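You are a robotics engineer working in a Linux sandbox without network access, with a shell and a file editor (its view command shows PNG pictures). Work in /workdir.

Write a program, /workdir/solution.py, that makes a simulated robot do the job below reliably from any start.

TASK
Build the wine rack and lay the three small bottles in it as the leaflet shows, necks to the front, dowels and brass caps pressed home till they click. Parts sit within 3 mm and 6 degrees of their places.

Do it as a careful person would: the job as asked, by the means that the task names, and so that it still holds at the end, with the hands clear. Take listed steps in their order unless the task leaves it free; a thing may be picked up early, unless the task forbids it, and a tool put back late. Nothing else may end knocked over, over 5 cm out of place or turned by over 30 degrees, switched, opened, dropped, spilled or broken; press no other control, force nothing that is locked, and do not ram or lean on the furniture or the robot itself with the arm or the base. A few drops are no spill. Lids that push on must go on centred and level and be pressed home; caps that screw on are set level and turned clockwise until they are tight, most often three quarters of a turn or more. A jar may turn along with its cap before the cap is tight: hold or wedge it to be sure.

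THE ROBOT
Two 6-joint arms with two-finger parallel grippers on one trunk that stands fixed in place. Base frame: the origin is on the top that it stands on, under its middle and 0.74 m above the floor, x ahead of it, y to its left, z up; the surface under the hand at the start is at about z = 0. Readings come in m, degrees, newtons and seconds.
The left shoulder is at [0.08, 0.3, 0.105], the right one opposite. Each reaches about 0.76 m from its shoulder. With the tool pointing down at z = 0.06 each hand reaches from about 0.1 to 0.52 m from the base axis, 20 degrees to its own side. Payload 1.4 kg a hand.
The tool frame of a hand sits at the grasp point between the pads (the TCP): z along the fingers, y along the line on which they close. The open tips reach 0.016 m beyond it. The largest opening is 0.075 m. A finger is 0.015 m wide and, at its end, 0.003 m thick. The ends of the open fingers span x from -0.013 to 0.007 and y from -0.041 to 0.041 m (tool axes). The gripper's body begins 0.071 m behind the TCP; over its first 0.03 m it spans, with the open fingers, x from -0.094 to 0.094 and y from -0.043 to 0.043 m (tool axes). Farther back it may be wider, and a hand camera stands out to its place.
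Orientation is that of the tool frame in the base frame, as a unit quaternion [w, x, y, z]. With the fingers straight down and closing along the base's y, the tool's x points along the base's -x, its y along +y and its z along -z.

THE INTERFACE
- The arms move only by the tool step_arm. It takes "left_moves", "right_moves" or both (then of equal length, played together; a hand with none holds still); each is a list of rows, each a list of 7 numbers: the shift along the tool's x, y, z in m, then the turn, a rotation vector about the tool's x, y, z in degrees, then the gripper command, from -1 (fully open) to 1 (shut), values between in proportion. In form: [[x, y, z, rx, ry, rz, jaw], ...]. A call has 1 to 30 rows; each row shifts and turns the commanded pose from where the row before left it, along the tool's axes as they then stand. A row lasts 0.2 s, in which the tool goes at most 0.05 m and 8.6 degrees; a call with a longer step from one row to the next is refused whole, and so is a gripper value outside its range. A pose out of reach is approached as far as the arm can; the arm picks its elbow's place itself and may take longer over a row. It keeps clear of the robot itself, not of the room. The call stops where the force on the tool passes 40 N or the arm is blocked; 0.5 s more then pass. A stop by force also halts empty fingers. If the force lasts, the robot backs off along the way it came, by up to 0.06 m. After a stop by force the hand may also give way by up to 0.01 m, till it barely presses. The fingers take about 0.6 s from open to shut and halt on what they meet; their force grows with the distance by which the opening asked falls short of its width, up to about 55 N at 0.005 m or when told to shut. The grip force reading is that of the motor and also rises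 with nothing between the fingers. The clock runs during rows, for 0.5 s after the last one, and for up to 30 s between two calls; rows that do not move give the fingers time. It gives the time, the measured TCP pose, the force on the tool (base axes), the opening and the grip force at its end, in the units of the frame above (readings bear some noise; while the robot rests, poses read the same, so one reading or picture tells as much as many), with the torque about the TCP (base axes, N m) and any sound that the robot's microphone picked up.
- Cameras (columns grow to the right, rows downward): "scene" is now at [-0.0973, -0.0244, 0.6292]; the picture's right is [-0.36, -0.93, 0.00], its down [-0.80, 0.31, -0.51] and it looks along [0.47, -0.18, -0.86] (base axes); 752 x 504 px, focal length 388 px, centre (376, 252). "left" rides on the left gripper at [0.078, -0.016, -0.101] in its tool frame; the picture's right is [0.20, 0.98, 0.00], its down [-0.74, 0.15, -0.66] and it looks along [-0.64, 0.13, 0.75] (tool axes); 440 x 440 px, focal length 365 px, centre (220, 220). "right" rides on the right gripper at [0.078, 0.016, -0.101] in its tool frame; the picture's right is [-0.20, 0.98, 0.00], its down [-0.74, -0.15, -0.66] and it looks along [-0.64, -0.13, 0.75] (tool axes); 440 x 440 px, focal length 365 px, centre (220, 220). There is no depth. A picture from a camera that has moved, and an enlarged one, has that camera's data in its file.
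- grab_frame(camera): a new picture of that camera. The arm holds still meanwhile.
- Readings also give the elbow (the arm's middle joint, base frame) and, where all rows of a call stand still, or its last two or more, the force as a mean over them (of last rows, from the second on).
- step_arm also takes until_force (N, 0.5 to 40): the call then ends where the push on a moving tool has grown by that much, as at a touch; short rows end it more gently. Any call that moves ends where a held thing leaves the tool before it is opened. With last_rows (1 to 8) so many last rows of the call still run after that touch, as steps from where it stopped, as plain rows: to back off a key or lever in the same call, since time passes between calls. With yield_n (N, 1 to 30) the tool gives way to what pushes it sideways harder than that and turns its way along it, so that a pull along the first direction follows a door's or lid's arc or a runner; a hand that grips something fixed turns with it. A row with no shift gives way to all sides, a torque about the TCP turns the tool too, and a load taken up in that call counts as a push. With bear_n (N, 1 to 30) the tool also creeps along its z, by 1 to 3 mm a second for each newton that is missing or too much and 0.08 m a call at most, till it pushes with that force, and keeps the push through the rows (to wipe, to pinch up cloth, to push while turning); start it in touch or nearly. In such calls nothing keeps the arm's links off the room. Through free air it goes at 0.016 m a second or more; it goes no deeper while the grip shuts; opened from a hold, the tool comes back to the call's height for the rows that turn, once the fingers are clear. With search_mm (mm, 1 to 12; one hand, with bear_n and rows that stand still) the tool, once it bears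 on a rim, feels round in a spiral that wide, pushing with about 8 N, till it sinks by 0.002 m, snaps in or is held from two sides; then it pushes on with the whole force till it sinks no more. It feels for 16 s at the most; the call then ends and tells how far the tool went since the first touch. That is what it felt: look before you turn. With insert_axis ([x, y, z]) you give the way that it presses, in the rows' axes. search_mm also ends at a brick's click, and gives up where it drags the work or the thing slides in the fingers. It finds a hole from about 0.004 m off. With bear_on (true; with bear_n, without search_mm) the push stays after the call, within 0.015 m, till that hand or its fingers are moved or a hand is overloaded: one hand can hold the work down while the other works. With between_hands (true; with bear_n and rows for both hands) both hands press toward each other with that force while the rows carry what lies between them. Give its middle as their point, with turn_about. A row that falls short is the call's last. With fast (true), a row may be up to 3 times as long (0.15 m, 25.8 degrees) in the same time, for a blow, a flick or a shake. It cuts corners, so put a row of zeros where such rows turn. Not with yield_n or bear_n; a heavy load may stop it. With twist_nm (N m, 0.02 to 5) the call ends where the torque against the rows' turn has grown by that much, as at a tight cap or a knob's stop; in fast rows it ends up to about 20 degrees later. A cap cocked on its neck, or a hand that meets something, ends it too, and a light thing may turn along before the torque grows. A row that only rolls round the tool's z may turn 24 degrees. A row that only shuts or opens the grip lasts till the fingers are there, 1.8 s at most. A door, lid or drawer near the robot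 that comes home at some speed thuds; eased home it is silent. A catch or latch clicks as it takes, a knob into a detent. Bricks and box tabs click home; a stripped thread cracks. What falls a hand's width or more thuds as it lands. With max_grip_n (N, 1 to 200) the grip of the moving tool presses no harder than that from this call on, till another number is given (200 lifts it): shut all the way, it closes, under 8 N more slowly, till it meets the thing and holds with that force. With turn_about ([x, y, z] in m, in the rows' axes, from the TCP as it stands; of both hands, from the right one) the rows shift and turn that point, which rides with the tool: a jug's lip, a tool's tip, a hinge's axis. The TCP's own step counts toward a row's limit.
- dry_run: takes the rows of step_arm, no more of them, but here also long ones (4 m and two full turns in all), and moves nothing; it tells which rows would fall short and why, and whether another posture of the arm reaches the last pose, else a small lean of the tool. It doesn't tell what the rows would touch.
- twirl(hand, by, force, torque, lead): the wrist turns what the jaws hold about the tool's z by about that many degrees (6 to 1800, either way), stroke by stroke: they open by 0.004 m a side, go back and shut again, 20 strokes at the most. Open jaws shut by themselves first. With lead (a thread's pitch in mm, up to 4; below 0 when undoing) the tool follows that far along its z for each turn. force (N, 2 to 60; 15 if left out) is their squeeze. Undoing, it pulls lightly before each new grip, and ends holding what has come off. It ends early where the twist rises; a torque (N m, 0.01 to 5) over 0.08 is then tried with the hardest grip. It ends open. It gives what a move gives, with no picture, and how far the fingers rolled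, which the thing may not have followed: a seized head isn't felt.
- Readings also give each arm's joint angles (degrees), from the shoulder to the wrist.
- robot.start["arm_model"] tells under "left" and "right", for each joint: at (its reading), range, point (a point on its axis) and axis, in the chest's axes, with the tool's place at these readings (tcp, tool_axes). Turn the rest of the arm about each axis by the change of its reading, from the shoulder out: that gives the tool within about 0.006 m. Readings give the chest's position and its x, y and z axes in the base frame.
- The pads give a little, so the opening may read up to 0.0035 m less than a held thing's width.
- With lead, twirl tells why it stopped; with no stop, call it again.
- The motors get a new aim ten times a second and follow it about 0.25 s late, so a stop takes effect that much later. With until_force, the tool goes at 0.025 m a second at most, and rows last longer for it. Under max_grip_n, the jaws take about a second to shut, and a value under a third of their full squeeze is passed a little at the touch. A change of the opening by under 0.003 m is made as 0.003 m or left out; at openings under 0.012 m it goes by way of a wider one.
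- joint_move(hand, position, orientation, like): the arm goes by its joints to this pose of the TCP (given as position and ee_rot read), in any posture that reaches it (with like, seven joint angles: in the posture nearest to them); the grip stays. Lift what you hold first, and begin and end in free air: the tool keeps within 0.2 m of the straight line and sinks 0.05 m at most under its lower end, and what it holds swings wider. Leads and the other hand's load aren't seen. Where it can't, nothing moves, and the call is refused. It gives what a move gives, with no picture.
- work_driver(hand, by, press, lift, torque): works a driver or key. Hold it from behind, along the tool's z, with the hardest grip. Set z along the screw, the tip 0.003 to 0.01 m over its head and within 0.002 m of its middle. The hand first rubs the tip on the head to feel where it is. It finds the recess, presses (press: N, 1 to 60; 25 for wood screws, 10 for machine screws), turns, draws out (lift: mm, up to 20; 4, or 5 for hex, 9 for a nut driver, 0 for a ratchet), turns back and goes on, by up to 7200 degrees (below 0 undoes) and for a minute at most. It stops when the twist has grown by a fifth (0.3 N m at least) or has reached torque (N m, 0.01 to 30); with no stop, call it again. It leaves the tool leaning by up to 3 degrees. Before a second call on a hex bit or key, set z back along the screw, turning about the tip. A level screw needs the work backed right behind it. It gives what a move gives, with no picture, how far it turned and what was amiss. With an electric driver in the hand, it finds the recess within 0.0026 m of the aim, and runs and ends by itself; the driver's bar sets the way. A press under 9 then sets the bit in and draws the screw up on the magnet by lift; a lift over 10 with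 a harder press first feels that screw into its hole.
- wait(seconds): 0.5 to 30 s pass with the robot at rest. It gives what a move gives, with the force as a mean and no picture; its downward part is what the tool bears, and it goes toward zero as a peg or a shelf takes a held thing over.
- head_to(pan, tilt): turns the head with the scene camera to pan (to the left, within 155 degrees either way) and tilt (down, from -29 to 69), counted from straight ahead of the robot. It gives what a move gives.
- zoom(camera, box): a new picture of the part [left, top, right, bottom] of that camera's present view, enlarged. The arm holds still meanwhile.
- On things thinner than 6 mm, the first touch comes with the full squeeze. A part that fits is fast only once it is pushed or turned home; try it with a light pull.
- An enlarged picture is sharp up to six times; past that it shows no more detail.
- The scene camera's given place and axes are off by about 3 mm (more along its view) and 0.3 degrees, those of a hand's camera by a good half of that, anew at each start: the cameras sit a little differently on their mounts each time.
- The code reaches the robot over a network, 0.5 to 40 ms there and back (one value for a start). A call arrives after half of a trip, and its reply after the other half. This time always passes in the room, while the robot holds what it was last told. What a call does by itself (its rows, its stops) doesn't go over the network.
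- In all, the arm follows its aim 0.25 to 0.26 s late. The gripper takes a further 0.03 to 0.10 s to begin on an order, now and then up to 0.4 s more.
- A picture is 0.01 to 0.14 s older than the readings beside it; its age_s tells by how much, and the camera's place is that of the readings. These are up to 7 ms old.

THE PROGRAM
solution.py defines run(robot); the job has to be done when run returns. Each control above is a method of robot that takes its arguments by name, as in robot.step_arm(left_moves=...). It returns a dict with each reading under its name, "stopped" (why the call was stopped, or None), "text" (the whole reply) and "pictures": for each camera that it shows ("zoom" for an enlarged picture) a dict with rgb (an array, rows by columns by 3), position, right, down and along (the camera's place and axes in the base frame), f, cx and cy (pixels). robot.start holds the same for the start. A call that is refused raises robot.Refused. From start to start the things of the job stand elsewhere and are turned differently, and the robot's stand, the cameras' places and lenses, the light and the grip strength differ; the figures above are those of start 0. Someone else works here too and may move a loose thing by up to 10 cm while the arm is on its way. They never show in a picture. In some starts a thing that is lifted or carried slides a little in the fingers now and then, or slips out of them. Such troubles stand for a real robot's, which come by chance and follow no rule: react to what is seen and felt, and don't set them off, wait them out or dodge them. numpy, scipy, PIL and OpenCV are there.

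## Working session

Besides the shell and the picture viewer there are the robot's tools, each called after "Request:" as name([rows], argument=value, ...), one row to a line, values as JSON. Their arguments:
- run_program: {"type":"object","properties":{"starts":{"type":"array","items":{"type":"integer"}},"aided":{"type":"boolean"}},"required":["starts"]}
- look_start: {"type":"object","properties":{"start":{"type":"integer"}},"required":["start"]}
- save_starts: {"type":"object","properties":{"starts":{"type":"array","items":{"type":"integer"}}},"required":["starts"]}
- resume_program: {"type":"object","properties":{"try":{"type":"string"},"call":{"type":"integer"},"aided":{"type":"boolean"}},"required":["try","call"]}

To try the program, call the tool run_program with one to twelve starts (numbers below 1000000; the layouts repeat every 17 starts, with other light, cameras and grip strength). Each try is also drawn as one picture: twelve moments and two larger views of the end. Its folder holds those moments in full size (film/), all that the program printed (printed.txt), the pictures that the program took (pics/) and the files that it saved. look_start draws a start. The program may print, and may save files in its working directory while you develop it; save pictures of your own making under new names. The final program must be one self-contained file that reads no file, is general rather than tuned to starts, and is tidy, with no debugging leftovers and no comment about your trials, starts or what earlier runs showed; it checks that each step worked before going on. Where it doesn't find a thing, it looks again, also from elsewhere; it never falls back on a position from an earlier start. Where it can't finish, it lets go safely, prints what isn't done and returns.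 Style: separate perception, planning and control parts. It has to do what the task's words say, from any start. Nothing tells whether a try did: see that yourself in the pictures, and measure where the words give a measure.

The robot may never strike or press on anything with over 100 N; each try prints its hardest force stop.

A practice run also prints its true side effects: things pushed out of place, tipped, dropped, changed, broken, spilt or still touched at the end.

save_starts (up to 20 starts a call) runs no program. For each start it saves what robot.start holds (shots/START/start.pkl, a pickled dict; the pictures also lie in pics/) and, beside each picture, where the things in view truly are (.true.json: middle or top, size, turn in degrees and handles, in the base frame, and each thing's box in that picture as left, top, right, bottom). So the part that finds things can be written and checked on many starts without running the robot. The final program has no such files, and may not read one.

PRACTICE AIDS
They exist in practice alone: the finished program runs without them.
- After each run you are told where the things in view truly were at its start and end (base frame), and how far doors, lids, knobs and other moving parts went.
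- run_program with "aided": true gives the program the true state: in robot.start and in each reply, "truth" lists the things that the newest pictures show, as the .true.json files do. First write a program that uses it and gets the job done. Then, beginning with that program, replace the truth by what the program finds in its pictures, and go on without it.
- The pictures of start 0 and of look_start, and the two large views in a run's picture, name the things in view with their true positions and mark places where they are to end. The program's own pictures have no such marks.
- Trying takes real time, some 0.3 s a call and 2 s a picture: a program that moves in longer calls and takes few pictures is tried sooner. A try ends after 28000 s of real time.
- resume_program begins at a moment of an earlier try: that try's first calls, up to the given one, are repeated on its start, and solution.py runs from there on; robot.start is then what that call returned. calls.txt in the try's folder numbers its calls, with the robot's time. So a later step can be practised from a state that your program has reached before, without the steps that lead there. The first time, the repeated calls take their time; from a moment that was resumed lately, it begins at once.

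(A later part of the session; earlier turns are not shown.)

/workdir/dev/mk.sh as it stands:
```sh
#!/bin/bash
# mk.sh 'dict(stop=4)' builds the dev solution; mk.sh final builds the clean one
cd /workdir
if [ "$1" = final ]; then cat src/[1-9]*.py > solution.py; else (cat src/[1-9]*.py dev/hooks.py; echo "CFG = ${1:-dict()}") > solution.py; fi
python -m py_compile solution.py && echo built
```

```bash
cd /workdir; cat src/60_plan.py
```

```text
# ======================================================================================
# Planning: free room, grasps, routes by way of resting places, and ways through the air
# ======================================================================================

def sheet(low, high, step=12):
    """Points all over the faces of a box given in mm."""
    X = np.array(list(product(*(np.linspace(a, b, int((b - a) / step) + 2) for a, b in zip(low, high)))))
    return X[((X == low) | (X == high)).any(1)] * MM


FINGER_SKIN = np.concatenate([FINGERS[1].skin, FINGERS[-1].skin])
FINGER_SIDES = np.repeat([EY, -EY], len(FINGER_SKIN) // 2, 0)
FINGER_TIPS = FINGER_SKIN[:, 2] > -30 * MM
PALM_SKIN = np.concatenate([sheet((-97, -42, -85), (7, 42, -54)), sheet((-72, -28, -150), (-16, 28, -85), 20)])
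BALL = unit(sheet((-1, -1, -1), (1, 1, 1), 0.9))
LENS = {hand: np.array([83, -16 * s, -108]) * MM for hand, s in SIDE.items()}
HAND_SKIN = {hand: np.concatenate([PALM_SKIN, lens + 23 * MM * BALL, line_samples(lens * (0, 1, 1), lens, 10 * MM)[0],
                                   np.array([-44, 0, -166]) * MM + 42 * MM * BALL]) for hand, lens in LENS.items()}


# The robot keeps these balls on a hand (x, y, z, radius) off these rods (two ends, radius)
FINGER_BALLS = np.array([(-5, -2, 3, 21), (-2, 7, -30, 20), (-79, 11, -53, 21), (-41, 11, -53, 21), (-3, 11, -53, 21)]) * MM
PALM_BALLS = np.array([(-104, 43, -113, 20), (-58, 43, -113, 20), (-12, 43, -113, 20), (-44, 0, -120, 31), (-44, 0, -166, 31)]) * MM


def shoulder_rod(shoulder):
    return np.array([0.06, 0.3 * np.sign(shoulder[1]), 0.05]), shoulder, 41 * MM


@cache
def fixed_rods(hand):
    """The trunk, the arms' feet and the other arm as it is parked."""
    other = next(side for side in SIDE if side != hand)
    T, joints, _ = forward(other, PARKED[other])
    rods = [((-10, 0, 0), (-10, 0, 900), 25), ((-4, 0, 0), (-4, 0, 55), 42), *(((60, y - 67, 38), (60, y + 67, 38), 38) for y in (300, -300))]
    return [*([np.multiply(v, MM) for v in rod] for rod in rods), shoulder_rod(joints[1]), (*joints[1:3], 35 * MM),
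            (*joints[2:4], 50 * MM), (joints[3], T[:3, 3], 0.11)]


def rod_distance(X, a, b, radius):
    share = np.clip((X - a) @ (b - a) / norm(b - a) ** 2, 0, 1)
    return norm(X - a - share[:, None] * (b - a)) - radius


def finger_skin(gap):
    return FINGER_SKIN + FINGER_SIDES * gap / 2


class Relief:
    """The heights of all things over a millimetre grid, widened by several margins."""
    CORNER, SIZE, MARGINS = np.array([-0.35, -0.95]), (1200, 1600), (1, 3, 6, 12)

    def __init__(self, bench, without=()):
        pieces = []
        for part in bench.known():
            if part not in without and part.state != "held":
                pieces += self.pieces(part.shape, part.pose)
        for s in SIDE.values():
            pieces += self.pieces(Shape(cylinders=[(0.04, 0, 0.14)]), shift(0.06, 0.3 * s))
        pieces += chain(self.pieces(Shape(cylinders=[(0.05, 0, 0.9)]), np.eye(4)), self.pieces(ARM_PLATES, np.eye(4)))
        heights = np.pad(np.zeros(np.array(self.SIZE) - 200, np.int16), 100, constant_values=900)
        for X in sorted(pieces, key=lambda X: X[:, 2].max()):
            outline = cv2.convexHull(self.cells(X)[:, ::-1].astype(np.int32))
            cv2.fillConvexPoly(heights, outline, int(round(X[:, 2].max() / MM)))
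        self.maps = [cv2.dilate(heights, cv2.getStructuringElement(cv2.MORPH_ELLIPSE, (2 * r + 1,) * 2)) for r in self.MARGINS]
        self.lowest = cv2.erode(heights, np.ones((13, 13), np.uint8))

    @staticmethod
    def pieces(shape, T):
        for low, high in shape.boxes:
            axis = np.argmax((high - low) * np.abs(T[2, :3]) * np.sqrt(1 - T[2, :3] ** 2 + 1e-9))
            cuts = np.linspace(low[axis], high[axis], int((high - low)[axis] * abs(T[2, axis]) / (4 * MM) * (abs(T[2, axis]) < 0.99)) + 2)
            for span in zip(cuts, cuts[1:]):
                yield apply(T, list(product(*(span if k == axis else (low[k], high[k]) for k in range(3)))))
        for radius, *ends in shape.cylinders:
            yield apply(T, np.concatenate([circle_samples((0, 0, z), radius, 4 * MM)[0] for z in ends]))

    def cells(self, X):
        return np.clip((X[..., :2] - self.CORNER) / MM + 0.5, 0, np.array(self.SIZE) - 1).astype(int)

    def over(self, X, margin):
        """How far the lowest of these points is above things that are widened by the margin (mm)."""
        return (X[:, 2] - self.maps[self.MARGINS.index(margin)][tuple(self.cells(X).T)] * MM).min()

    def flat(self, X):
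        """The height of the level top that carries all these points with room to spare, or None."""
        cells = tuple(self.cells(X).T)
        return self.lowest[cells].min() * MM if self.maps[-1][cells].max() <= self.lowest[cells].min() + 1 else None


class Grasp:
    """A tool pose in a part's frame, the width it holds, and how poor it is for carrying and for fitting."""

    def __init__(self, tool, width, cost, risk=0.0):
        self.tool, self.width, self.cost, self.risk = tool, width * MM, cost, risk


def finger_reach(lean, way):
    """How far the fingers' ends reach from the TCP in a direction of the frame that they lean in."""
    return (apply(tool_turn(0, lean * DEG), FINGER_SKIN[FINGER_TIPS]) @ way).max()


def side_grasp(height, radius, lean, cost, risk):
    """Takes a round part from its side, with the fingers ending short of what it lies on."""
    way = np.sign(lean) * EX
    depth = min(radius - 0.8, 9) * MM - finger_reach(lean, way)
    return Grasp(shift(*(depth * way + height * MM * EZ)) @ tool_turn(0, lean * DEG), 2 * radius, cost, risk)


def rail_grasps(kind):
    """Takes a rail across its width from its top, or by the middle of its section from the other three sides."""
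    boxes, found = SHAPES[kind].boxes / MM, []
    middle, far = {"top back rail": (34, 74), "top neck rail": (24, 61), "low neck rail": (0, 61), "low back rail": (0, 74)}[kind]
    for x, cost in dict([(-101, 3), (101, 3), (-far, 1.5), (far, 2), (-middle, 0), (middle, 0)]).items():
        height = boxes[(boxes[:, 0, 0] < x + 6) & (boxes[:, 1, 0] > x - 6), 1, 2].max()
        for roll, lean in product((0, 90, 180, -90), (-15, 0, 10, 20, 30, 40)):
            depth = (1 if roll else height / 2 - 2.5) * MM - finger_reach(lean, -EZ)
            tool = shift(x * MM, 0, height / 2 * MM) @ turn(EX, -roll * DEG) @ shift(z=-depth) @ tool_turn(0, lean * DEG)
            found.append(Grasp(tool, height if roll % 180 else 24, cost + ((lean - 15) / 25) ** 2, np.inf if cost == 3 else 0))
    return found


@cache
def grasps(kind):
    if kind in RAILS:
        return rail_grasps(kind)
    if kind in BOTTLES:
        return [side_grasp(72, 26, side * 90 + lean, ((lean - 12) / 25) ** 2, 0) for side in (1, -1) for lean in (-15, 0, 12, 24, 36, 48)]
    radius, holds = {"dowel": (5.9, [(38, 5.9), (24, 5.9), (10, 5.9)]), "post": (12, [(40, 12), (68, 6), (25, 12)]), "cap": (10.3, [(8, 10.3)])}[kind]
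    found = []
    for lean in (-30, -15, 0, 15, 25, 35, 45):
        height = {"dowel": 37 * MM, "post": 45 * MM, "cap": 2.5 * MM + finger_reach(lean, -EZ)}[kind]
        found.append(Grasp(shift(z=height) @ tool_turn(0, lean * DEG), 2 * radius, 0.3 * (lean / 30) ** 2, ((lean - 15) / 20) ** 2))
    for rank, (height, radius) in enumerate(holds):
        found += [side_grasp(height, radius, lean, 0.5 + 0.3 * rank, 12) for lean in (-105, -90, -70, -52, -46, -40, 58, 64, 75, 90, 110)]
    if kind == "dowel":
        for side, (lean, aside) in product((1, -1), ((0, 0), (0, 3.5), (0, -7), (-15, -3), (25, 0))):
            across = turn(EY, np.pi / 2) @ shift(-24 * MM, side * aside * MM) @ tool_turn(side * np.pi / 2, lean * DEG)
            back = (finger_reach(lean, -EZ) - 5.1 * MM) / np.cos(lean * DEG)
            found.append(Grasp(across @ shift(z=-back), 48, 0.8 + abs(aside) / 6 + abs(lean) / 40, np.inf))
    return found


def variants(kind, T):
    """The poses that look the same as T."""
    if not isinstance(SHAPES[kind], Turned):
        return [T, T @ turn(EZ, np.pi)]
    poses = []
    for S in [T] + [T @ shift(z=SHAPES[kind].length) @ turn(EX, np.pi)] * (kind == "dowel"):
        if abs(S[2, 2]) < 0.85:
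            poses += [S @ turn(EZ, bearing(S[2]) + a + b) for a in (0, np.pi) for b in np.array([0, -12, 12]) * DEG]
        elif S[2, 2] > 0:
            poses += [S @ turn(EZ, a - bearing(S[:, 0])) for a in np.arange(0, 360, 15) * DEG]
    return poses


def cramped_spot(point):
    """Whether a point is too near the robot for fine work."""
    return point[0] < 0.14 or np.hypot(point[0] - 0.06, abs(point[1]) - 0.3) < 0.16


def drag_course(start, target):
    """The plinth's poses on its way to a target: it is shifted first and then turned."""
    moved = shift(*target[:3, 3] - start[:3, 3]) @ start
    return [blend(start, moved, k) for k in (0, 0.5)] + [blend(moved, target, k) for k in np.linspace(0, 1, 9)]


class Hold:
    """One way to have a part at a pose in a hand: the tool's pose there, and the room left beside each finger."""

    def __init__(self, hand, grasp, pose, slack, cost):
        self.hand, self.grasp, self.pose, self.slack, self.cost = hand, grasp, pose, slack, cost
        self.tool, self.opening = pose @ grasp.tool, min(grasp.width + 2 * slack, FULL_GAP)


class Planner:
    """Plans for one part on the bench as it is known now."""
    HOVER, TIP = 45 * MM, 58 * DEG

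    def __init__(self, bench, part=None, without=()):
        self.bench, self.part, self.relief = bench, part, Relief(bench, [part, *without])
        self.kind = part.kind if part else None

    def angles(self, hand, T, room=3 * DEG):
        angles = self.bench.linkages[hand].solve(T, 0)
        return angles if joint_room(angles) > room else None

    def own_room(self, hand, angles, gap):
        """How far the hand keeps from where the robot would stop it, or has stopped it, for coming too near to itself."""
        T, (_, shoulder, elbow, *_), _ = forward(hand, angles)
        balls = np.r_[FINGER_BALLS + (0, gap / 2, 0, 0), PALM_BALLS]
        balls = np.r_[balls, balls * (1, -1, 1, 1), [(*LENS[hand], 25 * MM)]]
        X = apply(T, balls[:, :3])
        rooms = [(rod_distance(X, *rod) - balls[:, 3]).min() for rod in [*fixed_rods(hand), (shoulder, elbow, 35 * MM), shoulder_rod(shoulder)]]
        rooms += [norm(X - apply(S, balls[:, :3])).max() - 30 * MM for S in self.bench.linkages[hand].barred]
        return min(*rooms, (155 * DEG - angles[2]) * 0.25)

    def postures(self, hand, grasp, poses):
        """The poses at which the arm can hold the part so, each with its cost and the angles there and over it; the best first."""
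        found = []
        for P in poses:
            T = P @ grasp.tool
            low = self.angles(hand, T) if T[2, 2] < -0.35 and abs(T[2, 1]) < (0.87 if self.kind in RAILS else 0.42) else None
            high = None if low is None else self.angles(hand, above(T, self.HOVER), 1.5 * DEG)
            if high is not None and high[2] > 24 * DEG:
                cramp = max(14 * DEG - min(joint_room(low), joint_room(high) + 3 * DEG), 0) / (9 * DEG)
                stretch = max(50 * DEG - high[2], 0) / (20 * DEG)
                span = (norm(T[:2, 3] - (0.06, 0.3 * SIDE[hand])) - 0.29) / 0.22
                wrist = 0.2 * low[5] ** 2 + 0.6 * (low[4] - np.pi / 2) ** 2 + min(20 * T[2, 1] ** 2, 2)
                found.append((cramp ** 2 + stretch ** 2 + span ** 2 + wrist + 0.3 * (hand == "left"), P, low, high))
        return sorted(found, key=lambda entry: entry[0])

    def finger_room(self, T, width):
        """The room to leave beside each finger at T and the cost of its tightness, or None."""
        for slack, margin, cost in ((9, 6, 0), (7, 3, 0.4), (4.5, 3, 1), (4, 1, 2.5), (2.5, 1, 5)):
            fingers = apply(T, finger_skin(width + 2 * slack * MM))
            if self.relief.over(fingers[FINGER_TIPS], margin) > -1.5 * MM and self.relief.over(fingers[~FINGER_TIPS], 3) > 2 * MM:
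                return slack * MM, cost
        return None

    def hold(self, hand, grasp, poses):
        """The best hold with this grasp among the poses, or None."""
        best = None
        for cost, P, low, high in self.postures(hand, grasp, poses):
            if best and best.cost <= cost:
                break
            body = apply(P @ grasp.tool, HAND_SKIN[hand])
            if self.relief.over(body, 6) < 3 * MM or not (fingers := self.finger_room(P @ grasp.tool, grasp.width)):
                continue
            cost += fingers[1] + float(self.relief.over(body, 12) < 8 * MM)
            if not best or cost < best.cost:
                room = min(self.own_room(hand, angles, grasp.width + 2 * fingers[0]) for angles in np.linspace(low, high, 3))
                cost += (max(18 * MM - room, 0) / (8 * MM)) ** 2
                if room > 0 and (not best or cost < best.cost):
                    best = Hold(hand, grasp, P, fingers[0], cost)
        return best

    def holds(self, T):
        """The best hold of the part at T for each hand and grasp that has one."""
        poses = variants(self.kind, T)
        found = {key: self.hold(*key, poses) for key in product(SIDE, grasps(self.kind))}
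        return {key: hold for key, hold in found.items() if hold}

    def stances(self):
        """The turns in which the part can be set down, the handiest first."""
        if self.kind in RAILS:
            return [turn(EX, np.pi / 2 * round(roll_of(self.part.pose) / (np.pi / 2)))]
        return [np.eye(4)] * (self.kind not in BOTTLES) + [turn(EY, np.pi / 2)]

    def resting_places(self, near, stance, count, keep_out=()):
        """Poses in which the part can be set down so turned on a free level top, spread out round a point."""
        shape, found, upright = self.part.shape, [], stance[2, 2] > 0.99
        if not isinstance(shape, Turned):
            yaws = np.arange(0, 180 if upright else 360, 30)
        else:
            yaws = np.arange(0, 1 if upright else 180 if self.kind == "dowel" else 360, 45)
        turns = [turn(EZ, yaw * DEG) @ grounded(shape, stance) for yaw in yaws]
        spots = np.array(list(filterfalse(cramped_spot, product(np.arange(0.15, 0.47, 0.015), np.arange(-0.52, 0.42, 0.015)))))
        spots = spots[np.argsort(norm(spots - near[:2]))]
        for centre, radius in keep_out:
            spots = spots[norm(spots - centre[:2]) > radius + shape.reach * (len(turns) > 1)]
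        while len(spots) and count:
            heights = [self.relief.flat(apply(shift(*spots[0]) @ S, shape.skin[::3])) for S in turns]
            poses = [shift(*spots[0], z) @ S for S, z in zip(turns, heights) if z is not None and z < 17 * MM]
            spots = spots[norm(spots - spots[0]) > (0.055 if poses else 0)]
            found, count = found + poses, count - bool(poses)
        return found

    def tipping_places(self):
        """Poses on an edge from which an overturned rail falls a quarter turn toward its foot."""
        stance = self.stances()[0]
        tipped = stance @ turn(EX, -np.sign(roll_of(stance) + 1e-6) * self.TIP)
        return self.resting_places(self.part.middle, tipped, 14, [(self.bench.plinth.middle, 0.05)])

    def route(self, goals, fitting, avoid=()):
        """The first move of the best way to one of the goal poses: the holds at its start and end, and whether it is the last."""
        def moves(starts, ends, risky):
            return [(starts[key].cost + hold.cost + key[1].cost + (key[1].risk if risky else 0), starts[key], hold)
                    for key, hold in ends.items() if key in starts]

        def least(entries):
            return min(entries, key=lambda entry: entry[0], default=(np.inf, None, None, False))

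        first = self.holds(self.part.pose)
        if not first or not goals:
            return least([])
        for key, hold in first.items():
            hold.cost += sum(2 * (tried == key) + 0.8 * (tried[0] == key[0]) for tried in avoid)
        lasts = [self.holds(T) for T in goals]
        best = least([(*move, True) for ends in lasts for move in moves(first, ends, fitting)])
        between, step = (self.part.middle + goals[0][:3, 3]) / 2, 4.5
        stages = []
        for rank, stance in enumerate(self.stances()):
            if best[0] < (step + 1.5) * (1 + rank * bool(stages)):
                continue
            stands = stance[2, 2] > 0.99 and self.kind not in RAILS
            for holds in map(self.holds, self.resting_places(between, stance, 12 if stands else 6)):
                rest = least([move for ends in lasts for move in moves(holds, ends, fitting)])[0]
                rest = min([rest] + [least(moves(holds, onward, False))[0] + step + left for onward, left in stages])
                best = least([best] + [(cost + step + rest, start, end, False) for cost, start, end in moves(first, holds, False)])
                if stands:
                    stages.append((holds, rest))
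        return best

    def perches(self):
        """Holds with the fingertips a little apart on the back of the lying part, at spots where it bears on the ground."""
        skin, along = apply(self.part.pose, self.part.shape.skin), self.part.pose[:3, 0 if self.kind in RAILS else 2]
        for station in (skin @ along).min() + np.ptp(skin @ along) * np.array([0.11, 0.5, 0.89]):
            ring = skin[np.abs(skin @ along - station) < 4 * MM]
            middle, radius = (ring.min(0) + ring.max(0)) / 2, np.ptp(ring[:, 2]) / 2
            if middle[2] - radius > skin[:, 2].min() + 1.5 * MM:
                continue
            for hand, lean, skew in product(SIDE, (-30, -15, 0, 15, 30, 45), (0, -20, 20)):
                tool = shift(z=0.83 * radius) @ tool_turn(skew * DEG, lean * DEG) @ shift(-6 * MM * np.sign(lean), 0, -15.7 * MM)
                poses = [level(*middle, bearing(along) + yaw) @ turn(EX, roll * DEG) for yaw in (0, np.pi) for roll in (0, -11, 11, -22, 22)]
                if hold := self.hold(hand, Grasp(tool, 0, abs(skew) / 20 + abs(lean) / 45), poses):
                    hold.opening = 1.1 * radius
                    yield hold

    def slide(self):
        """A perch and the shift by which it can slide the lying part over level ground to where it can be taken, or None."""
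        core, perches, found = apply(self.part.pose, self.part.shape.core), list(self.perches()), []
        floor = apply(self.part.pose, self.part.shape.skin)[:, 2].min()
        for length, swing in product((20 * MM, 45 * MM, 75 * MM), np.arange(0, 360, 45) * DEG) if perches else ():
            way = length * rot(EZ, swing) @ unit(perches[0].pose[:3, 0])
            passed = np.concatenate([core + share * way for share in np.linspace(0.2, 1, 5)])
            if self.relief.over(passed, 1) < MM or np.abs(self.bench.ground(core + way, self.part) - floor).max() > 3 * MM:
                continue
            if holds := self.holds(shift(*way) @ self.part.pose):
                cost = min(hold.cost + hold.grasp.cost for hold in holds.values()) + 25 * length
                ends = [(start, self.hold(start.hand, start.grasp, [shift(*way) @ start.pose])) for start in perches]
                found += [(cost + start.cost + start.grasp.cost + end.cost, start, way) for start, end in ends if end]
        return min(found, key=lambda entry: entry[0])[1:] if found else None

    def outlook(self, hand, point):
        """The angles at which a hand's camera looks at a point from close by, or None."""
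        azimuth = bearing(point[:2] - (0.06, 0.3 * SIDE[hand]))
        for swing, lean in product((0, 40, -40), (15, 35, -15)):
            angles = self.angles(hand, self.clear_of_all(hand, shift(*point) @ tool_turn(azimuth + swing * DEG, lean * DEG)), 8 * DEG)
            if angles is not None and angles[2] > 24 * DEG and self.own_room(hand, angles, FULL_GAP) > 12 * MM:
                return angles
        return None

    def handle(self, course):
        """The hold on a fitted part by which the plinth can be dragged farthest along a course."""
        def cost(hold):
            reached = [self.angles(hold.hand, T @ inv(course[0]) @ hold.tool, 8 * DEG) is not None for T in course]
            return hold.cost + 8 * abs(hold.tool[2, 0]) + 30 * abs(hold.grasp.tool[0, 3]) + 3 * np.sum(~np.cumprod(reached, dtype=bool))

        choices = product(SIDE, grasps(self.kind), variants(self.kind, self.part.pose))
        holds = [self.hold(hand, grasp, [T]) for hand, grasp, T in choices if grasp.risk < 2]
        return min(filter(None, holds), key=cost, default=None)

    def purchase(self):
        """The best hold for pressing on the part where it is."""
        return min(self.holds(self.part.pose).values(), key=lambda hold: hold.cost + hold.grasp.cost + hold.grasp.risk, default=None)

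    def free(self, hand, path, gap, load, margin, height, room):
        """Whether the hand and its load keep that high above all things, and that much room from the robot, along a path of angles."""
        skin = np.concatenate([finger_skin(gap)[::2], HAND_SKIN[hand], load])
        for a, b in zip(path, path[1:]):
            for angles in np.linspace(a, b, int(np.abs(b - a).max() / (2.5 * DEG)) + 2)[1:]:
                T = self.bench.linkages[hand].at(angles)
                if self.relief.over(apply(T, skin), margin) < height or self.own_room(hand, angles, gap) < room:
                    return False
        return True

    def clear_of_all(self, hand, T):
        """T, raised as far as the empty hand needs."""
        skin = np.concatenate([finger_skin(FULL_GAP), HAND_SKIN[hand]])
        return above(T, max(30 * MM - self.relief.over(apply(T, skin), 12), 0))

    def climb(self, hand, angles, gap, load):
        """Angles of poses ever higher above this one; the tool leans outward where it has to."""
        T, steps, lean = self.bench.linkages[hand].at(angles), [angles], 0
        across = np.cross(T[:3, 3] - (0.06, 0.3 * SIDE[hand], T[2, 3]), EZ)
        while len(steps) < 9 and lean < 50 * DEG:
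            higher = self.angles(hand, pose(rot(unit(across), lean) @ T[:3, :3], T[:3, 3] + 0.025 * len(steps) * EZ))
            if higher is None or higher[2] < 25 * DEG:
                lean += 6 * DEG
            elif lean and not self.free(hand, [steps[-1], higher], gap, load, 3, 2 * MM, -5 * MM):
                break
            else:
                steps.append(higher)
        return steps

    def way(self, hand, start, goal, gap, load=np.zeros((0, 3))):
        """Legs of angles from start to goal: up, across and down; None if there is no free way."""
        ups, downs = (self.climb(hand, angles, gap, load) for angles in (start, goal))
        for limits in ((12, 14 * MM, 14 * MM), (6, 6 * MM, 8 * MM), (3, 1 * MM, -2 * MM)):
            for i, j in sorted(product(range(len(ups)), range(len(downs))), key=lambda pair: sum(pair) + 0.1 * np.ptp(pair)):
                for via in ([], [0.5 * (ups[i] + downs[j]) + np.array([0, -10, -8, 8, 0, 0]) * DEG]):
                    across = [ups[i], *via, downs[j]]
                    if min(map(joint_room, across[1:-1]), default=1) > 0 and self.free(hand, [ups[i], *across], gap, load, *limits):
                        return [leg for leg in (ups[1:i + 1], across[1:], downs[:j][::-1]) if leg]
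        return None
```

```bash
cd /workdir; cat src/80_skills.py
```

```text
# ======================================================================================
# Control: picking, carrying, fitting and dragging, each checked by look or feel
# ======================================================================================

class Skills:
    """What the hands can do with the parts."""

    def __init__(self, robot, bench):
        self.bench = bench
        self.arms = {hand: Arm(robot, hand, bench.linkages[hand]) for hand in SIDE}
        self.eyes = Eyes(robot, bench, self.arms)

    def travel(self, arm, angles, gap=None):
        """Takes an arm through free air to these angles, with the other one parked."""
        for other in self.arms.values():
            if other is not arm and np.abs(other.angles - PARKED[other.hand]).max() > 5 * DEG:
                self.go(other, PARKED[other.hand])
        self.go(arm, angles, gap)

    def go(self, arm, angles, gap=None):
        load = np.zeros((0, 3)) if arm.load is None else apply(arm.load.offset, arm.load.shape.skin)
        legs = Planner(self.bench).way(arm.hand, arm.angles, angles, max(arm.gap, gap or 0), load)
        if legs is None:
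            raise Missed("no free way")
        arm.anchor()
        arm.sweep(legs, jaw=None if gap is None else jaw_for(gap))
        self.feel(arm)

    def feel(self, arm):
        """Checks that the fingers still hold their load."""
        if arm.load and abs(arm.gap - arm.width) > 3 * MM:
            part, arm.load, arm.weight = arm.load, None, 0.0
            self.bench.lose(part)
            raise Missed(f"the {part.kind} slipped out")

    def see(self, camera, parts=(), points=None, slide=None):
        """Takes in a picture, in which a load may have slid; it has to show these parts near where they were thought to be."""
        view = self.eyes.shot(camera, points)
        if camera in self.arms and self.arms[camera].load:
            self.feel(self.arms[camera])
            self.bench.refit(view, camera, self.arms[camera].load)
        support = self.bench.look(view, camera, slide)
        for part in parts:
            if support.get(part, 1) < SEEN:
                support[part] = self.bench.refit(view, camera, part)
                self.expect(part, support[part] > SEEN)
        return support

    def expect(self, part, there):
        if not there:
            self.bench.refute(part)
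            raise Missed(f"the {part.kind} is not where it was")

    def inspect(self, part):
        """Looks at a part with both hands' cameras, to tell whether it is there and at what height."""
        part.doubt(spread(3, 4), shift(*part.middle))
        looks = []
        for hand, arm in self.arms.items():
            if (angles := Planner(self.bench).outlook(hand, part.middle)) is not None:
                self.travel(arm, angles)
                looks.append(self.see(hand, [part]))
        looks.append(self.see("scene", points=apply(part.pose, part.shape.skin)))
        best = max((support[part] for support in looks if part in support), default=1)
        self.expect(part, best > 0.55 and not self.bench.overlaps(part))

    def approach(self, part, hold, closely):
        """Brings the open fingers over a part, looks, and lines them up if room is tight; gives the tool's pose for the hold."""
        arm, tips, local = self.arms[hold.hand], np.array([(0, 0, 15 * MM)]), inv(part.pose) @ hold.tool
        self.travel(arm, arm.reach(above(hold.tool, Planner.HOVER)), hold.opening)
        self.see(arm.hand, [part])
        if closely:
            clear = max(apply(part.pose, part.shape.skin)[:, 2].max() + 6 * MM - apply(part.pose @ local, tips)[0, 2], 10 * MM)
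            arm.glide(above(part.pose @ local, min(clear, Planner.HOVER)))
            self.see(arm.hand, [part])
            arm.aim(part.pose @ local, tips, 1 * MM, False, 3)
        return part.pose @ local

    def slide(self, part, perch, way):
        """Presses the fingertips on a lying part's back and draws it over the ground."""
        arm, start = self.arms[perch.hand], self.approach(part, perch, True)
        arm.arrive(above(start, 1 * MM), 1 * MM)
        before = arm.tool
        arm.haul(shift(*way) @ start, 15 * MM * EZ, np.r_[2 * unit(way) - 4 * EZ, 0, 0, 0], 0.03)
        arm.relax()
        self.bench.set_down(part, shift(*(arm.tool - before)[:2, 3]) @ part.pose, shifts=4, yaw=4)
        self.rise(arm)
        self.see(arm.hand, [part])

    def grip(self, part, hold):
        """Closes a hand on a part."""
        part.reframe(hold.pose)
        arm, grasp = self.arms[hold.hand], hold.grasp.tool
        goal = self.approach(part, hold, hold.slack < 6 * MM)
        arm.arrive(goal, 1.5 * MM)
        if norm(arm.tool[:3, 3] - goal[:3, 3]) > 4 * MM:
            raise Missed(f"the fingers did not get down to the {part.kind}")
        arm.close(200)
        if not -4.5 * MM < arm.gap - hold.grasp.width < 2.5 * MM:
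            arm.open(hold.opening)
            self.bench.refute(part)
            raise Missed(f"the fingers missed the {part.kind}")
        off = untwist(inv(arm.tool) @ goal) * (1, 0, 1, 0, 1, 0)
        part.attach(arm.linkage, arm.tool @ twist(off) @ inv(grasp), spread([0.6, 0.3, 0.5], [0.7, 1.5, 1]), arm.tool)
        arm.load, arm.width = part, arm.gap
        return arm

    def pick(self, part, hold):
        arm = self.grip(part, hold)
        self.bench.vacate(part)
        part.state, arm.weight = "held", BOTTLE_WEIGHT * (part.kind in BOTTLES)
        self.rise(arm)
        self.see(arm.hand)
        return arm

    def bring(self, arm, goals, height, shown=()):
        """Carries the load to that height above the best of the goal poses, where a look has to show some parts; gives the hold."""
        part = arm.load
        for _ in range(3):
            before, planner = part.offset, Planner(self.bench, part)
            grasp = Grasp(inv(before), arm.width / MM + 1.5, 0)
            hold = planner.hold(arm.hand, grasp, [T for goal in goals for T in variants(part.kind, goal)])
            if hold is None:
                raise Missed(f"the {part.kind} cannot be set down as it is held")
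            self.travel(arm, arm.reach(above(hold.tool, max(height, Planner.HOVER))))
            self.see(arm.hand, shown)
            if norm(apply(before, part.shape.skin) - apply(part.offset, part.shape.skin)).max() < 6 * MM:
                break
        return hold

    def release(self, arm, opening):
        """Opens the fingers on the load; gives its pose."""
        arm.weight = 0.0
        arm.relax()
        part, T = arm.load, arm.load.pose
        arm.open(opening)
        part.attach(None, T, spread(2, 2))
        part.state, arm.load = "loose" if part.state == "held" else part.state, None
        return T

    def rise(self, arm):
        for height in (Planner.HOVER, 0.6 * Planner.HOVER, 0.3 * Planner.HOVER):
            if joint_room(arm.linkage.solve(above(arm.tool, height))) > 0:
                return arm.glide(above(arm.tool, height), 0.08)

    def lower(self, arm, T, give):
        """Lowers the load till it rests at T."""
        for _ in range(3):
            arm.glide(above(T, -give) @ inv(arm.load.offset), 0.02, free=False)
            if arm.load.pose[2, 3] < T[2, 3] + 0.7 * MM:
                break

    def put_down(self, arm, goals):
        """Sets the load down at one of these poses."""
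        part, hold = arm.load, self.bring(arm, goals, 0)
        arm.glide(above(hold.pose, 5 * MM) @ inv(part.offset))
        self.lower(arm, hold.pose, 0.8 * MM)
        self.release(arm, hold.opening)
        tipped = abs(arm.tool[2, 1]) > 0.5
        self.bench.set_down(part, hold.pose, shifts=5 if tipped else 2)
        if tipped:
            arm.glide(arm.tool @ shift(z=-30 * MM), 0.04, free=False)
        self.rise(arm)
        self.see(arm.hand, [part])

    def unload(self, arm):
        """Lowers the load onto whatever is below it, and lets it go there."""
        part, hand = arm.load, np.r_[finger_skin(arm.gap), HAND_SKIN[arm.hand]]
        room = Planner(self.bench, part).relief.over(np.r_[apply(part.pose, part.shape.skin), apply(arm.tool, hand)], 1)
        with suppress(Missed):
            arm.glide(above(arm.tool, -max(room, 0)), 0.04, free=False)
        self.release(arm, arm.gap + 10 * MM)
        self.bench.lose(part)
        self.rise(arm)

    def entry(self, place, spin):
        """The pose in which a part just meets the plinth's hole or its pegs' tops."""
        home = self.bench.plinth.pose @ place.local @ spin
        if not place.pegs:
            return above(home, 12 * MM)
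        tops = np.array([apply(peg.part.pose, peg.part.shape.length * EZ) for peg in place.pegs])
        swing = wrap(bearing(tops[1] - tops[0]) - bearing(home[:3, 0]), np.pi) if len(tops) > 1 else 0
        return pose(rot(EZ, swing) @ home[:3, :3], tops.mean(0))

    def fit(self, arm, place):
        """Puts the load in its place in the rack."""
        part, plinth = arm.load, self.bench.plinth
        home = plinth.pose @ place.local
        rise = 14 * MM if part.kind in BOTTLES else self.entry(place, np.eye(4))[2, 3] - home[2, 3]
        hold = self.bring(arm, [home], rise + 15 * MM, [plinth, part])
        spin = inv(home) @ hold.pose
        if part.kind in BOTTLES:
            self.lay(arm, place, spin)
        else:
            self.thread(arm, place, spin)
        self.bench.fill(place, part)
        with self.letting_go(arm, place, hold):
            self.seat(arm, place, spin)

    def mend(self, place, hold):
        """Sets a part right that sits poorly in its place."""
        arm = self.grip(place.part, hold)
        with self.letting_go(arm, place, hold):
            self.true_up(arm, place)
            self.seat(arm, place, self.spin(place))

    @contextmanager
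    def letting_go(self, arm, place, hold):
        """Leaves the load in the rack, come what may, and looks how it sits."""
        part = arm.load
        try:
            yield
        finally:
            if arm.load:
                self.bench.leave(place, self.release(arm, hold.opening))
                self.rise(arm)
        self.see(arm.hand, [part, self.bench.plinth])

    def spin(self, place):
        """The turn that takes a place's frame to the one in which its part is held."""
        home = self.bench.plinth.pose @ place.local
        if place.kind in RAILS:
            return turn(EZ, np.pi * (home[:3, 0] @ place.part.pose[:3, 0] < 0))
        return turn(EZ, bearing((inv(home) @ place.part.pose)[:3, 0]))

    def true_up(self, arm, place):
        """Moves a part that is in its place within its play, till it is square."""
        for _ in range(2):
            self.see(arm.hand, [place.part])
            home = self.bench.plinth.pose @ place.local @ self.spin(place)
            home[2, 3] = place.part.pose[2, 3] + 2 * MM * (place.kind in BOTTLES)
            arm.arrive(home @ inv(place.part.offset), 0.6 * MM, False)

    def lay(self, arm, place, spin):
        """Lines a bottle up just above its notches."""
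        part, plinth = arm.load, self.bench.plinth
        ends = apply(part.offset, [(0, 0, 35 * MM), (0, 0, 155 * MM)])
        arm.glide(above(plinth.pose @ place.local @ spin, 12 * MM) @ inv(part.offset), 0.04)
        self.see(arm.hand, [part])
        self.see("scene", points=apply(part.pose, part.shape.skin))
        arm.glide(above(plinth.pose @ place.local @ spin, 5 * MM) @ inv(part.offset), 0.04)
        arm.aim(plinth.pose @ place.local @ spin @ inv(part.offset), ends, 1 * MM, False, 3)

    def thread(self, arm, place, spin):
        """Gets the load's holes over their pegs, or a dowel into its hole."""
        def tool(height):
            return shift(*aside) @ above(self.entry(place, spin), height) @ inv(part.offset)

        def depth():
            return self.entry(place, spin)[2, 3] - apply(part.pose, place.mouths)[:, 2].max()

        part = arm.load
        for attempt in range(8):
            aside = 1.0 * MM * (attempt > 1) * rot(EZ, 2.4 * attempt) @ EX
            arm.glide(tool(6 * MM), 0.05)
            if depth() > -3 * MM:
                arm.glide(tool(7 * MM), 0.05)
            if attempt % 2 == 0:
                spots = apply(self.entry(place, spin), np.r_[place.mouths - 10 * MM * EZ, place.mouths + 25 * MM * EZ])
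                self.see(arm.hand, [part, *(peg.part for peg in place.pegs)], spots)
                self.see("scene", points=spots)
            drop, _ = arm.aim(tool(-0.5 * MM), apply(part.offset, place.mouths), 0.6 * MM)
            arm.land(drop, 5.5 * MM)
            for force in (3, 7):
                if 1 * MM < depth() < 4.5 * MM:
                    arm.push(above(arm.tool, -3 * MM), part.offset[:3, 3], force)
            if depth() > 4.5 * MM:
                return
            if len(place.mouths) == 1 and depth() < 2 * MM:
                support, top = (place.pegs[0].part, place.pegs[0].part.shape.length) if place.pegs else (self.bench.plinth, 16 * MM)
                self.bench.touch(part, place.mouths[0], support, top - 0.5 * MM)
            arm.glide(above(arm.tool, 5 * MM))
        raise Missed(f"the {part.kind} does not go in")

    def seat(self, arm, place, spin):
        """Slides the load down, and presses it home if it is to click."""
        part, home = arm.load, self.bench.plinth.pose @ place.local @ spin
        if part.kind in BOTTLES:
            return self.lower(arm, home, 1.5 * MM)
        if place.kind in ("post", "cap") or place.pegs and not place.mends:
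            entry = self.entry(place, spin)
            home = above(entry, home[2, 3] - entry[2, 3])
        tool, foot, arm.clicked = home @ inv(part.offset), part.offset[:3, 3], part.clicked
        if not place.clicks:
            arm.glide(above(tool, -0.5 * MM), 0.04, free=False)
        for force in (5, 11, 17, 24, 31) if place.clicks else (2, 5, 9):
            if arm.clicked if place.clicks else part.pose[2, 3] - home[2, 3] < 1.2 * MM:
                break
            arm.push(tool, foot, force)
        part.clicked = arm.clicked

    def drag(self, place, hold, target):
        """Drags the plinth to a level pose by a rail that is on it, or only to its middle by a dowel, about which it swivels."""
        plinth, arm = self.bench.plinth, self.grip(place.part, hold)
        with self.letting_go(arm, place, hold):
            for _ in range(12):
                start, pivot = plinth.pose, place.part.pose[:3, 3] if place.clicks else plinth.pose[:3, 3]
                way, swing = (target - start)[:3, 3] * (1, 1, 0), wrap(bearing(target[:3, 0]) - bearing(start[:3, 0]))
                if norm(way) < 8 * MM and abs(swing) < 3 * DEG or norm(way) < 20 * MM and place.clicks:
                    break
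                swing = np.clip(swing, -24 * DEG, 24 * DEG) * (norm(way) < 25 * MM)
                way *= min(1, 0.05 / norm(way))
                effort = DRAG / np.hypot(norm(way), DRAG_RADIUS * swing)
                held, goal = inv(arm.tool) @ start, shift(*way) @ start @ turn(EZ, swing * (not place.clicks))
                wrench = np.r_[effort * way, 0, 0, effort * DRAG_RADIUS ** 2 * swing * (not place.clicks)]
                arm.haul(goal @ inv(held), apply(inv(arm.tool), pivot), wrench, 0.05)
                arm.relax()
                self.feel(arm)
                lever, now = pivot - start[:3, 3], arm.tool @ held
                now = about(now[:3, 3] + lever, np.cross(lever, way)[2] / (DRAG_RADIUS ** 2 + lever @ lever)) @ now
                plinth.attach(None, level(*now[:2, 3], 0, bearing(now[:3, 0])), spread([4, 4, 0.1], [0.03, 0.03, 3]))
                for part in self.bench.known():
                    if part.parent is plinth:
                        part.doubt(spread(0.3, 1))
                self.see("scene", [plinth], apply(plinth.pose, plinth.shape.skin), [plinth])
            self.true_up(arm, place)
```

```bash
cd /workdir; dev/mk.sh 'dict(troubles=9,stop=5)'; cat src/70_arm.py src/75_eyes.py
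```

```text
built
# ======================================================================================
# Control: one arm, with its joints' friction and play made up for
# ======================================================================================

class Missed(Exception):
    """A step did not go as it should have."""


def eased(count):
    """Shares of a way for count rows, gentle at both ends."""
    speed = np.minimum(np.minimum(np.arange(count) + 0.6, np.arange(count)[::-1] + 0.4), 2.6)
    return np.cumsum(speed) / speed.sum()


def jaw_for(gap):
    return float(np.clip(1 - 2 * gap / FULL_GAP, -1, 1))


class Arm:
    """Moves one arm through link angles; the command leads each joint by what its friction and play take."""
    STIFFNESS = np.array([80, 80, 80, 10, 10, 10])
    PLAY = np.array([0.2, 0.04, 0.04, 0.06, 0.1, 0.1]) * DEG
    STRAIN = np.array([1, 1, 1, 1.5, 1.5, 1.5]) * DEG
    SLACK = np.array([0.08, 0.08, 0.08, 0.12, 0.12, 0.15]) * DEG

    def __init__(self, robot, hand, linkage):
        self.robot, self.hand, self.linkage = robot, hand, linkage
        self.jaw, self.squeeze, self.clicked = -1.0, 200, False
        self.load, self.width, self.weight = None, 0.0, 0.0
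        self.bias, self.way, self.stiction = np.zeros(6), np.zeros(6), np.array([0.47, 0.55, 0.55, 0.5, 0.62, 0.7]) * DEG
        self.read(robot.start)
        self.command, self.anchored = self.motors.copy(), False

    @property
    def angles(self):
        return self.linkage.angles

    @property
    def tool(self):
        return self.linkage.pose

    def read(self, reply, before=None):
        w, *xyz = reply[self.hand + "_ee_rot"]
        self.gap, self.motors = reply[self.hand + "_finger_gap"], np.delete(reply[self.hand + "_joint angles"], 2) * DEG
        self.clicked |= any(line.startswith("heard") and ("snap" in line or "click" in line) for line in reply["text"].splitlines())
        self.sense(pose(Rotation.from_quat([*xyz, w]).as_matrix(), reply[self.hand + "_position"]), before)

    def sense(self, reading, before=None):
        """Takes the joints from a reading of the tool's pose; within their play the links stay where they were before."""
        angles = inverse(self.hand, reading)
        self.reading, self.motors = reading, self.motors if angles is None else angles
        before = next(a for a in (before, self.angles, self.motors) if a is not None)
        self.linkage.update(np.clip(before, self.motors - self.PLAY, self.motors + self.PLAY), self.gap)

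    def effects(self, points, angles):
        """How points that ride with the tool (three rows each) and then its turn follow the joints."""
        T, joints, axes = forward(self.hand, angles)
        return np.concatenate([np.cross(axes, p - joints).T for p in apply(T, points)] + [axes.T])

    def give(self, point, wrench, angles):
        """By how much the commands must lead the joints for a force through a point of the tool and a torque (room axes)."""
        return self.effects([point], angles).T @ wrench / self.STIFFNESS

    def lags(self, angles):
        """How far the commands lead the motors to carry the load, and how much farther to move them."""
        droop = self.give(np.zeros(3), self.weight * np.eye(6)[2], angles)
        return self.bias + droop, self.stiction + 0.12 * np.abs(weight_torques(self.hand, angles) / self.STIFFNESS - droop)

    def anchor(self):
        """Sets the robot's own commanded pose, which the rows build on, to the one kept here."""
        T = forward(self.hand, self.command)[0]
        *xyz, w = Rotation.from_matrix(T[:3, :3]).as_quat()
        try:
            self.read(self.robot.joint_move(hand=self.hand, position=T[:3, 3].tolist(), orientation=[w, *xyz],
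                                            like=np.insert(self.command / DEG, 2, 0).tolist()))
            self.anchored = True
        except self.robot.Refused:
            self.anchored = False

    def send(self, commands, jaws=None, before=None, **options):
        """Plays joint commands as rows."""
        if not self.anchored:
            self.anchor()
        rows, last = [], self.command
        for command, jaw in zip(commands, np.broadcast_to(self.jaw if jaws is None else jaws, len(commands))):
            command = np.clip(command, JOINT_LOW - DEG, JOINT_HIGH + DEG)
            for count in range(1, 200):
                poses = [forward(self.hand, last + (command - last) * k / count)[0] for k in range(count + 1)]
                steps = np.array([untwist(inv(A) @ B) for A, B in zip(poses, poses[1:])])
                if norm(steps[:, :3]).max() < 0.049 and norm(steps[:, 3:]).max() < 8.5 * DEG:
                    break
            rows += [([*step[:3], *step[3:] / DEG, float(jaw)], last + (command - last) * (k + 1) / count)
                     for k, step in enumerate(steps)]
            last = command
        for first in range(0, len(rows), 30):
            batch = rows[first:first + 30]
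            reply = self.robot.step_arm(**{self.hand + "_moves": [row for row, _ in batch]}, max_grip_n=self.squeeze, **options)
            self.command, self.jaw = batch[-1][1], batch[-1][0][6]
            self.read(reply, before)
            if reply["stopped"] or "out of reach" in reply["text"]:
                self.command, self.anchored = self.motors + self.lags(self.angles)[0], False
                self.way = np.zeros(6)
                self.linkage.barred += [self.reading] * ("would meet" in reply["text"])
                raise Missed(reply["stopped"] or "the arm fell short")

    def lead(self, path):
        """The commands that take the links along a path of angles; a joint that goes a little farther keeps its lead."""
        commands, command, links = [], self.command.copy(), self.angles.copy()
        span, (droop, friction) = np.abs(np.array(path) - links).max(0), self.lags(links)
        taut = (span < 4 * DEG) & (self.way * (command - self.motors - droop) > friction - 0.5 * DEG)
        for target in path:
            error, (droop, friction) = target - links, self.lags(target)
            onward = error * self.way > 0
            moving = (np.abs(error) > self.SLACK) | onward
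            self.way = np.where(moving, np.sign(error), self.way)
            fresh = target + droop + self.way * (friction + self.PLAY - 0.08 * DEG * (span < 0.8 * DEG))
            command = np.where(onward & taut, command + error, np.where(moving, fresh, command))
            links = np.where(moving, target, links)
            commands.append(command)
        return commands

    def follow(self, path, rest=1, jaw=None, free=True):
        """Follows a path of link angles; in free air the joints that moved show their lag."""
        start, motors, commands = self.angles, self.motors, self.lead(path)
        self.send(commands + commands[-1:] * rest, jaw, path[-5] if len(path) > 5 else start)
        if free:
            droop, friction = self.lags(self.angles)
            if np.abs(self.command - self.motors - droop - self.way * friction).max() > 1.2 * DEG:
                self.send(commands[-1:], jaw, self.angles)
            surplus = self.command - self.motors - droop - self.way * friction
            moved = (np.abs(self.motors - motors) > 0.5 * DEG) & (np.abs(path[-1] - path[len(path) // 2 - 1]) > 0.3 * DEG)
            self.bias += 0.2 * moved * np.clip(surplus, -0.6 * DEG, 0.6 * DEG)
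            self.stiction += 0.08 * moved * self.way * np.clip(surplus, -0.4 * DEG, 0.4 * DEG)

    def sweep(self, legs, pace=1.0, **options):
        """Goes along legs, each a list of link angles, straight in the joints and slowing between the legs."""
        path = [self.angles]
        for leg in legs:
            corners = np.array([path[-1], *leg])
            fine = np.concatenate([np.linspace(a, b, 4, endpoint=False) for a, b in zip(corners, corners[1:])] + [corners[-1:]])
            way = [forward(self.hand, angles)[0] for angles in fine]
            steps = np.array([untwist(inv(A) @ B) for A, B in zip(way, way[1:])])
            rows = np.r_[0, np.cumsum(np.maximum(norm(steps[:, :3]) / 0.04, norm(steps[:, 3:]) / (7 * DEG)) / pace + 1e-6)]
            shares = eased(int(rows[-1] + min(rows[-1] + 1, 3)))
            path += list(np.transpose([np.interp(shares * rows[-1], rows, joint) for joint in fine.T]))
        self.follow(path[1:], **options)

    def reach(self, T):
        angles = self.linkage.solve(T)
        if joint_room(angles) < -1.5 * DEG:
            raise Missed("a pose is out of reach")
        return angles

    def straight(self, T, speed):
        """The link angles, row by row, of a straight way to the tool pose T."""
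        start = self.tool
        step = untwist(inv(start) @ T)
        rows = max(norm(step[:3]), 0.15 * norm(step[3:]), 0.35 * np.abs(self.reach(T) - self.angles)[:3].max()) / (0.2 * speed)
        return [self.reach(blend(start, T, k)) for k in eased(int(rows + min(rows + 1, 2)))]

    def glide(self, T, speed=0.06, **options):
        self.follow(self.straight(T, speed), **options)

    def arrive(self, T, within, free=True):
        """Glides to T, and makes up for what is then missing, with less and less claim, unless something holds it back."""
        for attempt in range(6):
            error = untwist(inv(self.tool) @ T)
            if max(norm(error[:3]), 0.05 * norm(error[3:])) < within + 0.3 * MM * attempt:
                break
            droop, friction = self.lags(self.angles)
            if attempt and (np.abs(self.command - self.motors - droop) > friction + self.STRAIN).any():
                break
            self.glide(T, free=free and not attempt)

    def aim(self, T, points, within, landing=True, tries=5):
        """Trims the joints, the wrist's above all, till the points are right above their places at T.

        For a landing they are to be where the shoulder alone would lower them to these; gives its turn for that.
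        """
        for attempt in range(tries + 1):
            error, G = self.reach(T) - self.angles, self.effects(points, self.angles)
            heights = np.zeros(len(G), bool)
            heights[2:-3:3] = True
            down = G[:, 1] / G[heights, 1].mean() if landing else heights
            across = G - np.outer(down, G[heights].mean(0))
            across *= np.r_[np.tile([1, 1, 0.5], len(points)), [0.02] * 3][:, None]
            left = (across @ error).reshape(-1, 3)
            off = norm(left[:-1]).max()
            if off < within and norm(left[-1]) < 0.02 * 2 * DEG or attempt == tries:
                return (G[heights] @ error).mean() / G[heights, 1].mean(), off
            effort = np.array([0.2, 10, 0.35, 0.02, 0.02, 0.005]) * np.where(error * self.way < 0, 1.5, 1)
            change = np.linalg.lstsq(np.r_[across, np.diag(effort)], np.r_[left.ravel(), np.zeros(6)], rcond=None)[0]
            change[np.abs(change) < self.SLACK] = 0
            if change.any():
                self.follow([self.angles + change])

    def land(self, drop, depth):
        """Lowers the tool by this turn of the shoulder, then goes straight on by that depth."""
        touch = self.angles + drop * np.eye(6)[1]
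        deep = self.reach(shift(z=-depth) @ self.linkage.at(touch))
        extra = np.eye(6)[1] * 0.3 * DEG
        self.follow([*np.linspace(self.angles, touch + extra, 4)[1:], *np.linspace(touch + extra, deep + extra, 4)], free=False)

    def push(self, T, point, force, rows=4):
        """Heads for T and presses down through a point of the tool, as the joints' springs need it."""
        give, (droop, friction) = self.give(point, -force * np.eye(6)[2], self.angles), self.lags(self.angles)
        goal = self.reach(T) + droop + give + friction * np.eye(6)[1]
        self.way = np.zeros(6)
        self.send([*np.linspace(self.command, goal, rows + 1)[1:], goal])

    def haul(self, T, point, wrench, speed):
        """Goes straight to T against a drag that takes this force through a point of the tool and this torque."""
        path = self.straight(T, speed)
        commands = [command + self.give(point, wrench, angles) for command, angles in zip(self.lead(path), path)]
        self.way = np.zeros(6)
        self.send([*np.linspace(self.command, commands[0], 4)[1:], *commands[1:], commands[-1]])

    def relax(self):
        """Stops pushing on anything."""
        still, self.way = self.motors + self.lags(self.angles)[0], np.zeros(6)
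        self.send([(self.command + still) / 2, still])

    def open(self, gap):
        self.send([self.command] * 3, jaw_for(gap))

    def close(self, force):
        self.squeeze = force
        self.send([self.command] * 3, 1.0)


# ======================================================================================
# Perception: taking the pictures
# ======================================================================================

class Eyes:
    """Takes pictures with the three cameras and feeds them to the bench."""
    HEAD = {"pan": -12, "tilt": 55}

    def __init__(self, robot, bench, arms):
        self.robot, self.bench, self.arms, self.lenses = robot, bench, arms, {}
        for hand, arm in arms.items():
            view = View.of(robot.start["pictures"][hand])
            bench.cameras[hand].local, self.lenses[hand] = inv(arm.reading) @ view.T, view
            bench.accept(bench.match(view, hand, arm.linkage.fingers, arm.linkage.fingers))
        robot.head_to(**self.HEAD)

    def picture(self, camera, box=None):
        if box is None:
            view = self.lenses[camera] = View.of(self.robot.grab_frame(camera=camera)["pictures"][camera])
        else:
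            view = View.of(self.robot.zoom(camera=camera, box=[int(edge) for edge in box])["pictures"]["zoom"])
        if camera in self.arms:
            self.arms[camera].sense(view.T @ inv(self.bench.cameras[camera].local))
        else:
            self.bench.cameras[camera].local = view.T
        return view

    def box(self, camera, points, margin):
        """The part of a camera's view that takes in these points with a margin round them, or None for all of it."""
        lens, P = self.lenses[camera], apply(inv(self.bench.cameras[camera].pose), points)
        uv = lens.pixels(P)
        share = max(((np.ptp(uv, axis=0) + 2 * margin * lens.f / P[:, 2].mean()) / lens.size).max(), 1 / 6)
        size = np.round(lens.size * share)
        low = np.clip(np.round((uv.min(0) + uv.max(0) - size) / 2), 0, lens.size - size)
        return (*low, *(low + size)) if share < 0.8 else None

    def shot(self, camera, points=None):
        """A picture, a close one if points are given."""
        return self.picture(camera, None if points is None else self.box(camera, np.reshape(points, (-1, 3)), 25 * MM))

    def mosaic(self):
        """One sharp picture of the whole work area from the scene camera."""
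        view = self.picture("scene")
        uv = view.pixels(apply(inv(view.T), list(product(*WORK_AREA.T, (0, 0.09)))))
        whole, size = view.crop(uv, 4).scaled(1000), np.array([94, 63]) * min(round(view.f / 131), 8)
        low, high = np.clip([uv.min(0) + 8, uv.max(0) - 8], 0, view.size).astype(int)
        starts = [np.linspace(a, max(b - step, a), -((a - b) // step)).astype(int) for a, b, step in zip(low, high, size)]
        for corner in product(*starts):
            whole.paste(self.picture("scene", (*corner, *(corner + size))))
        return whole
```

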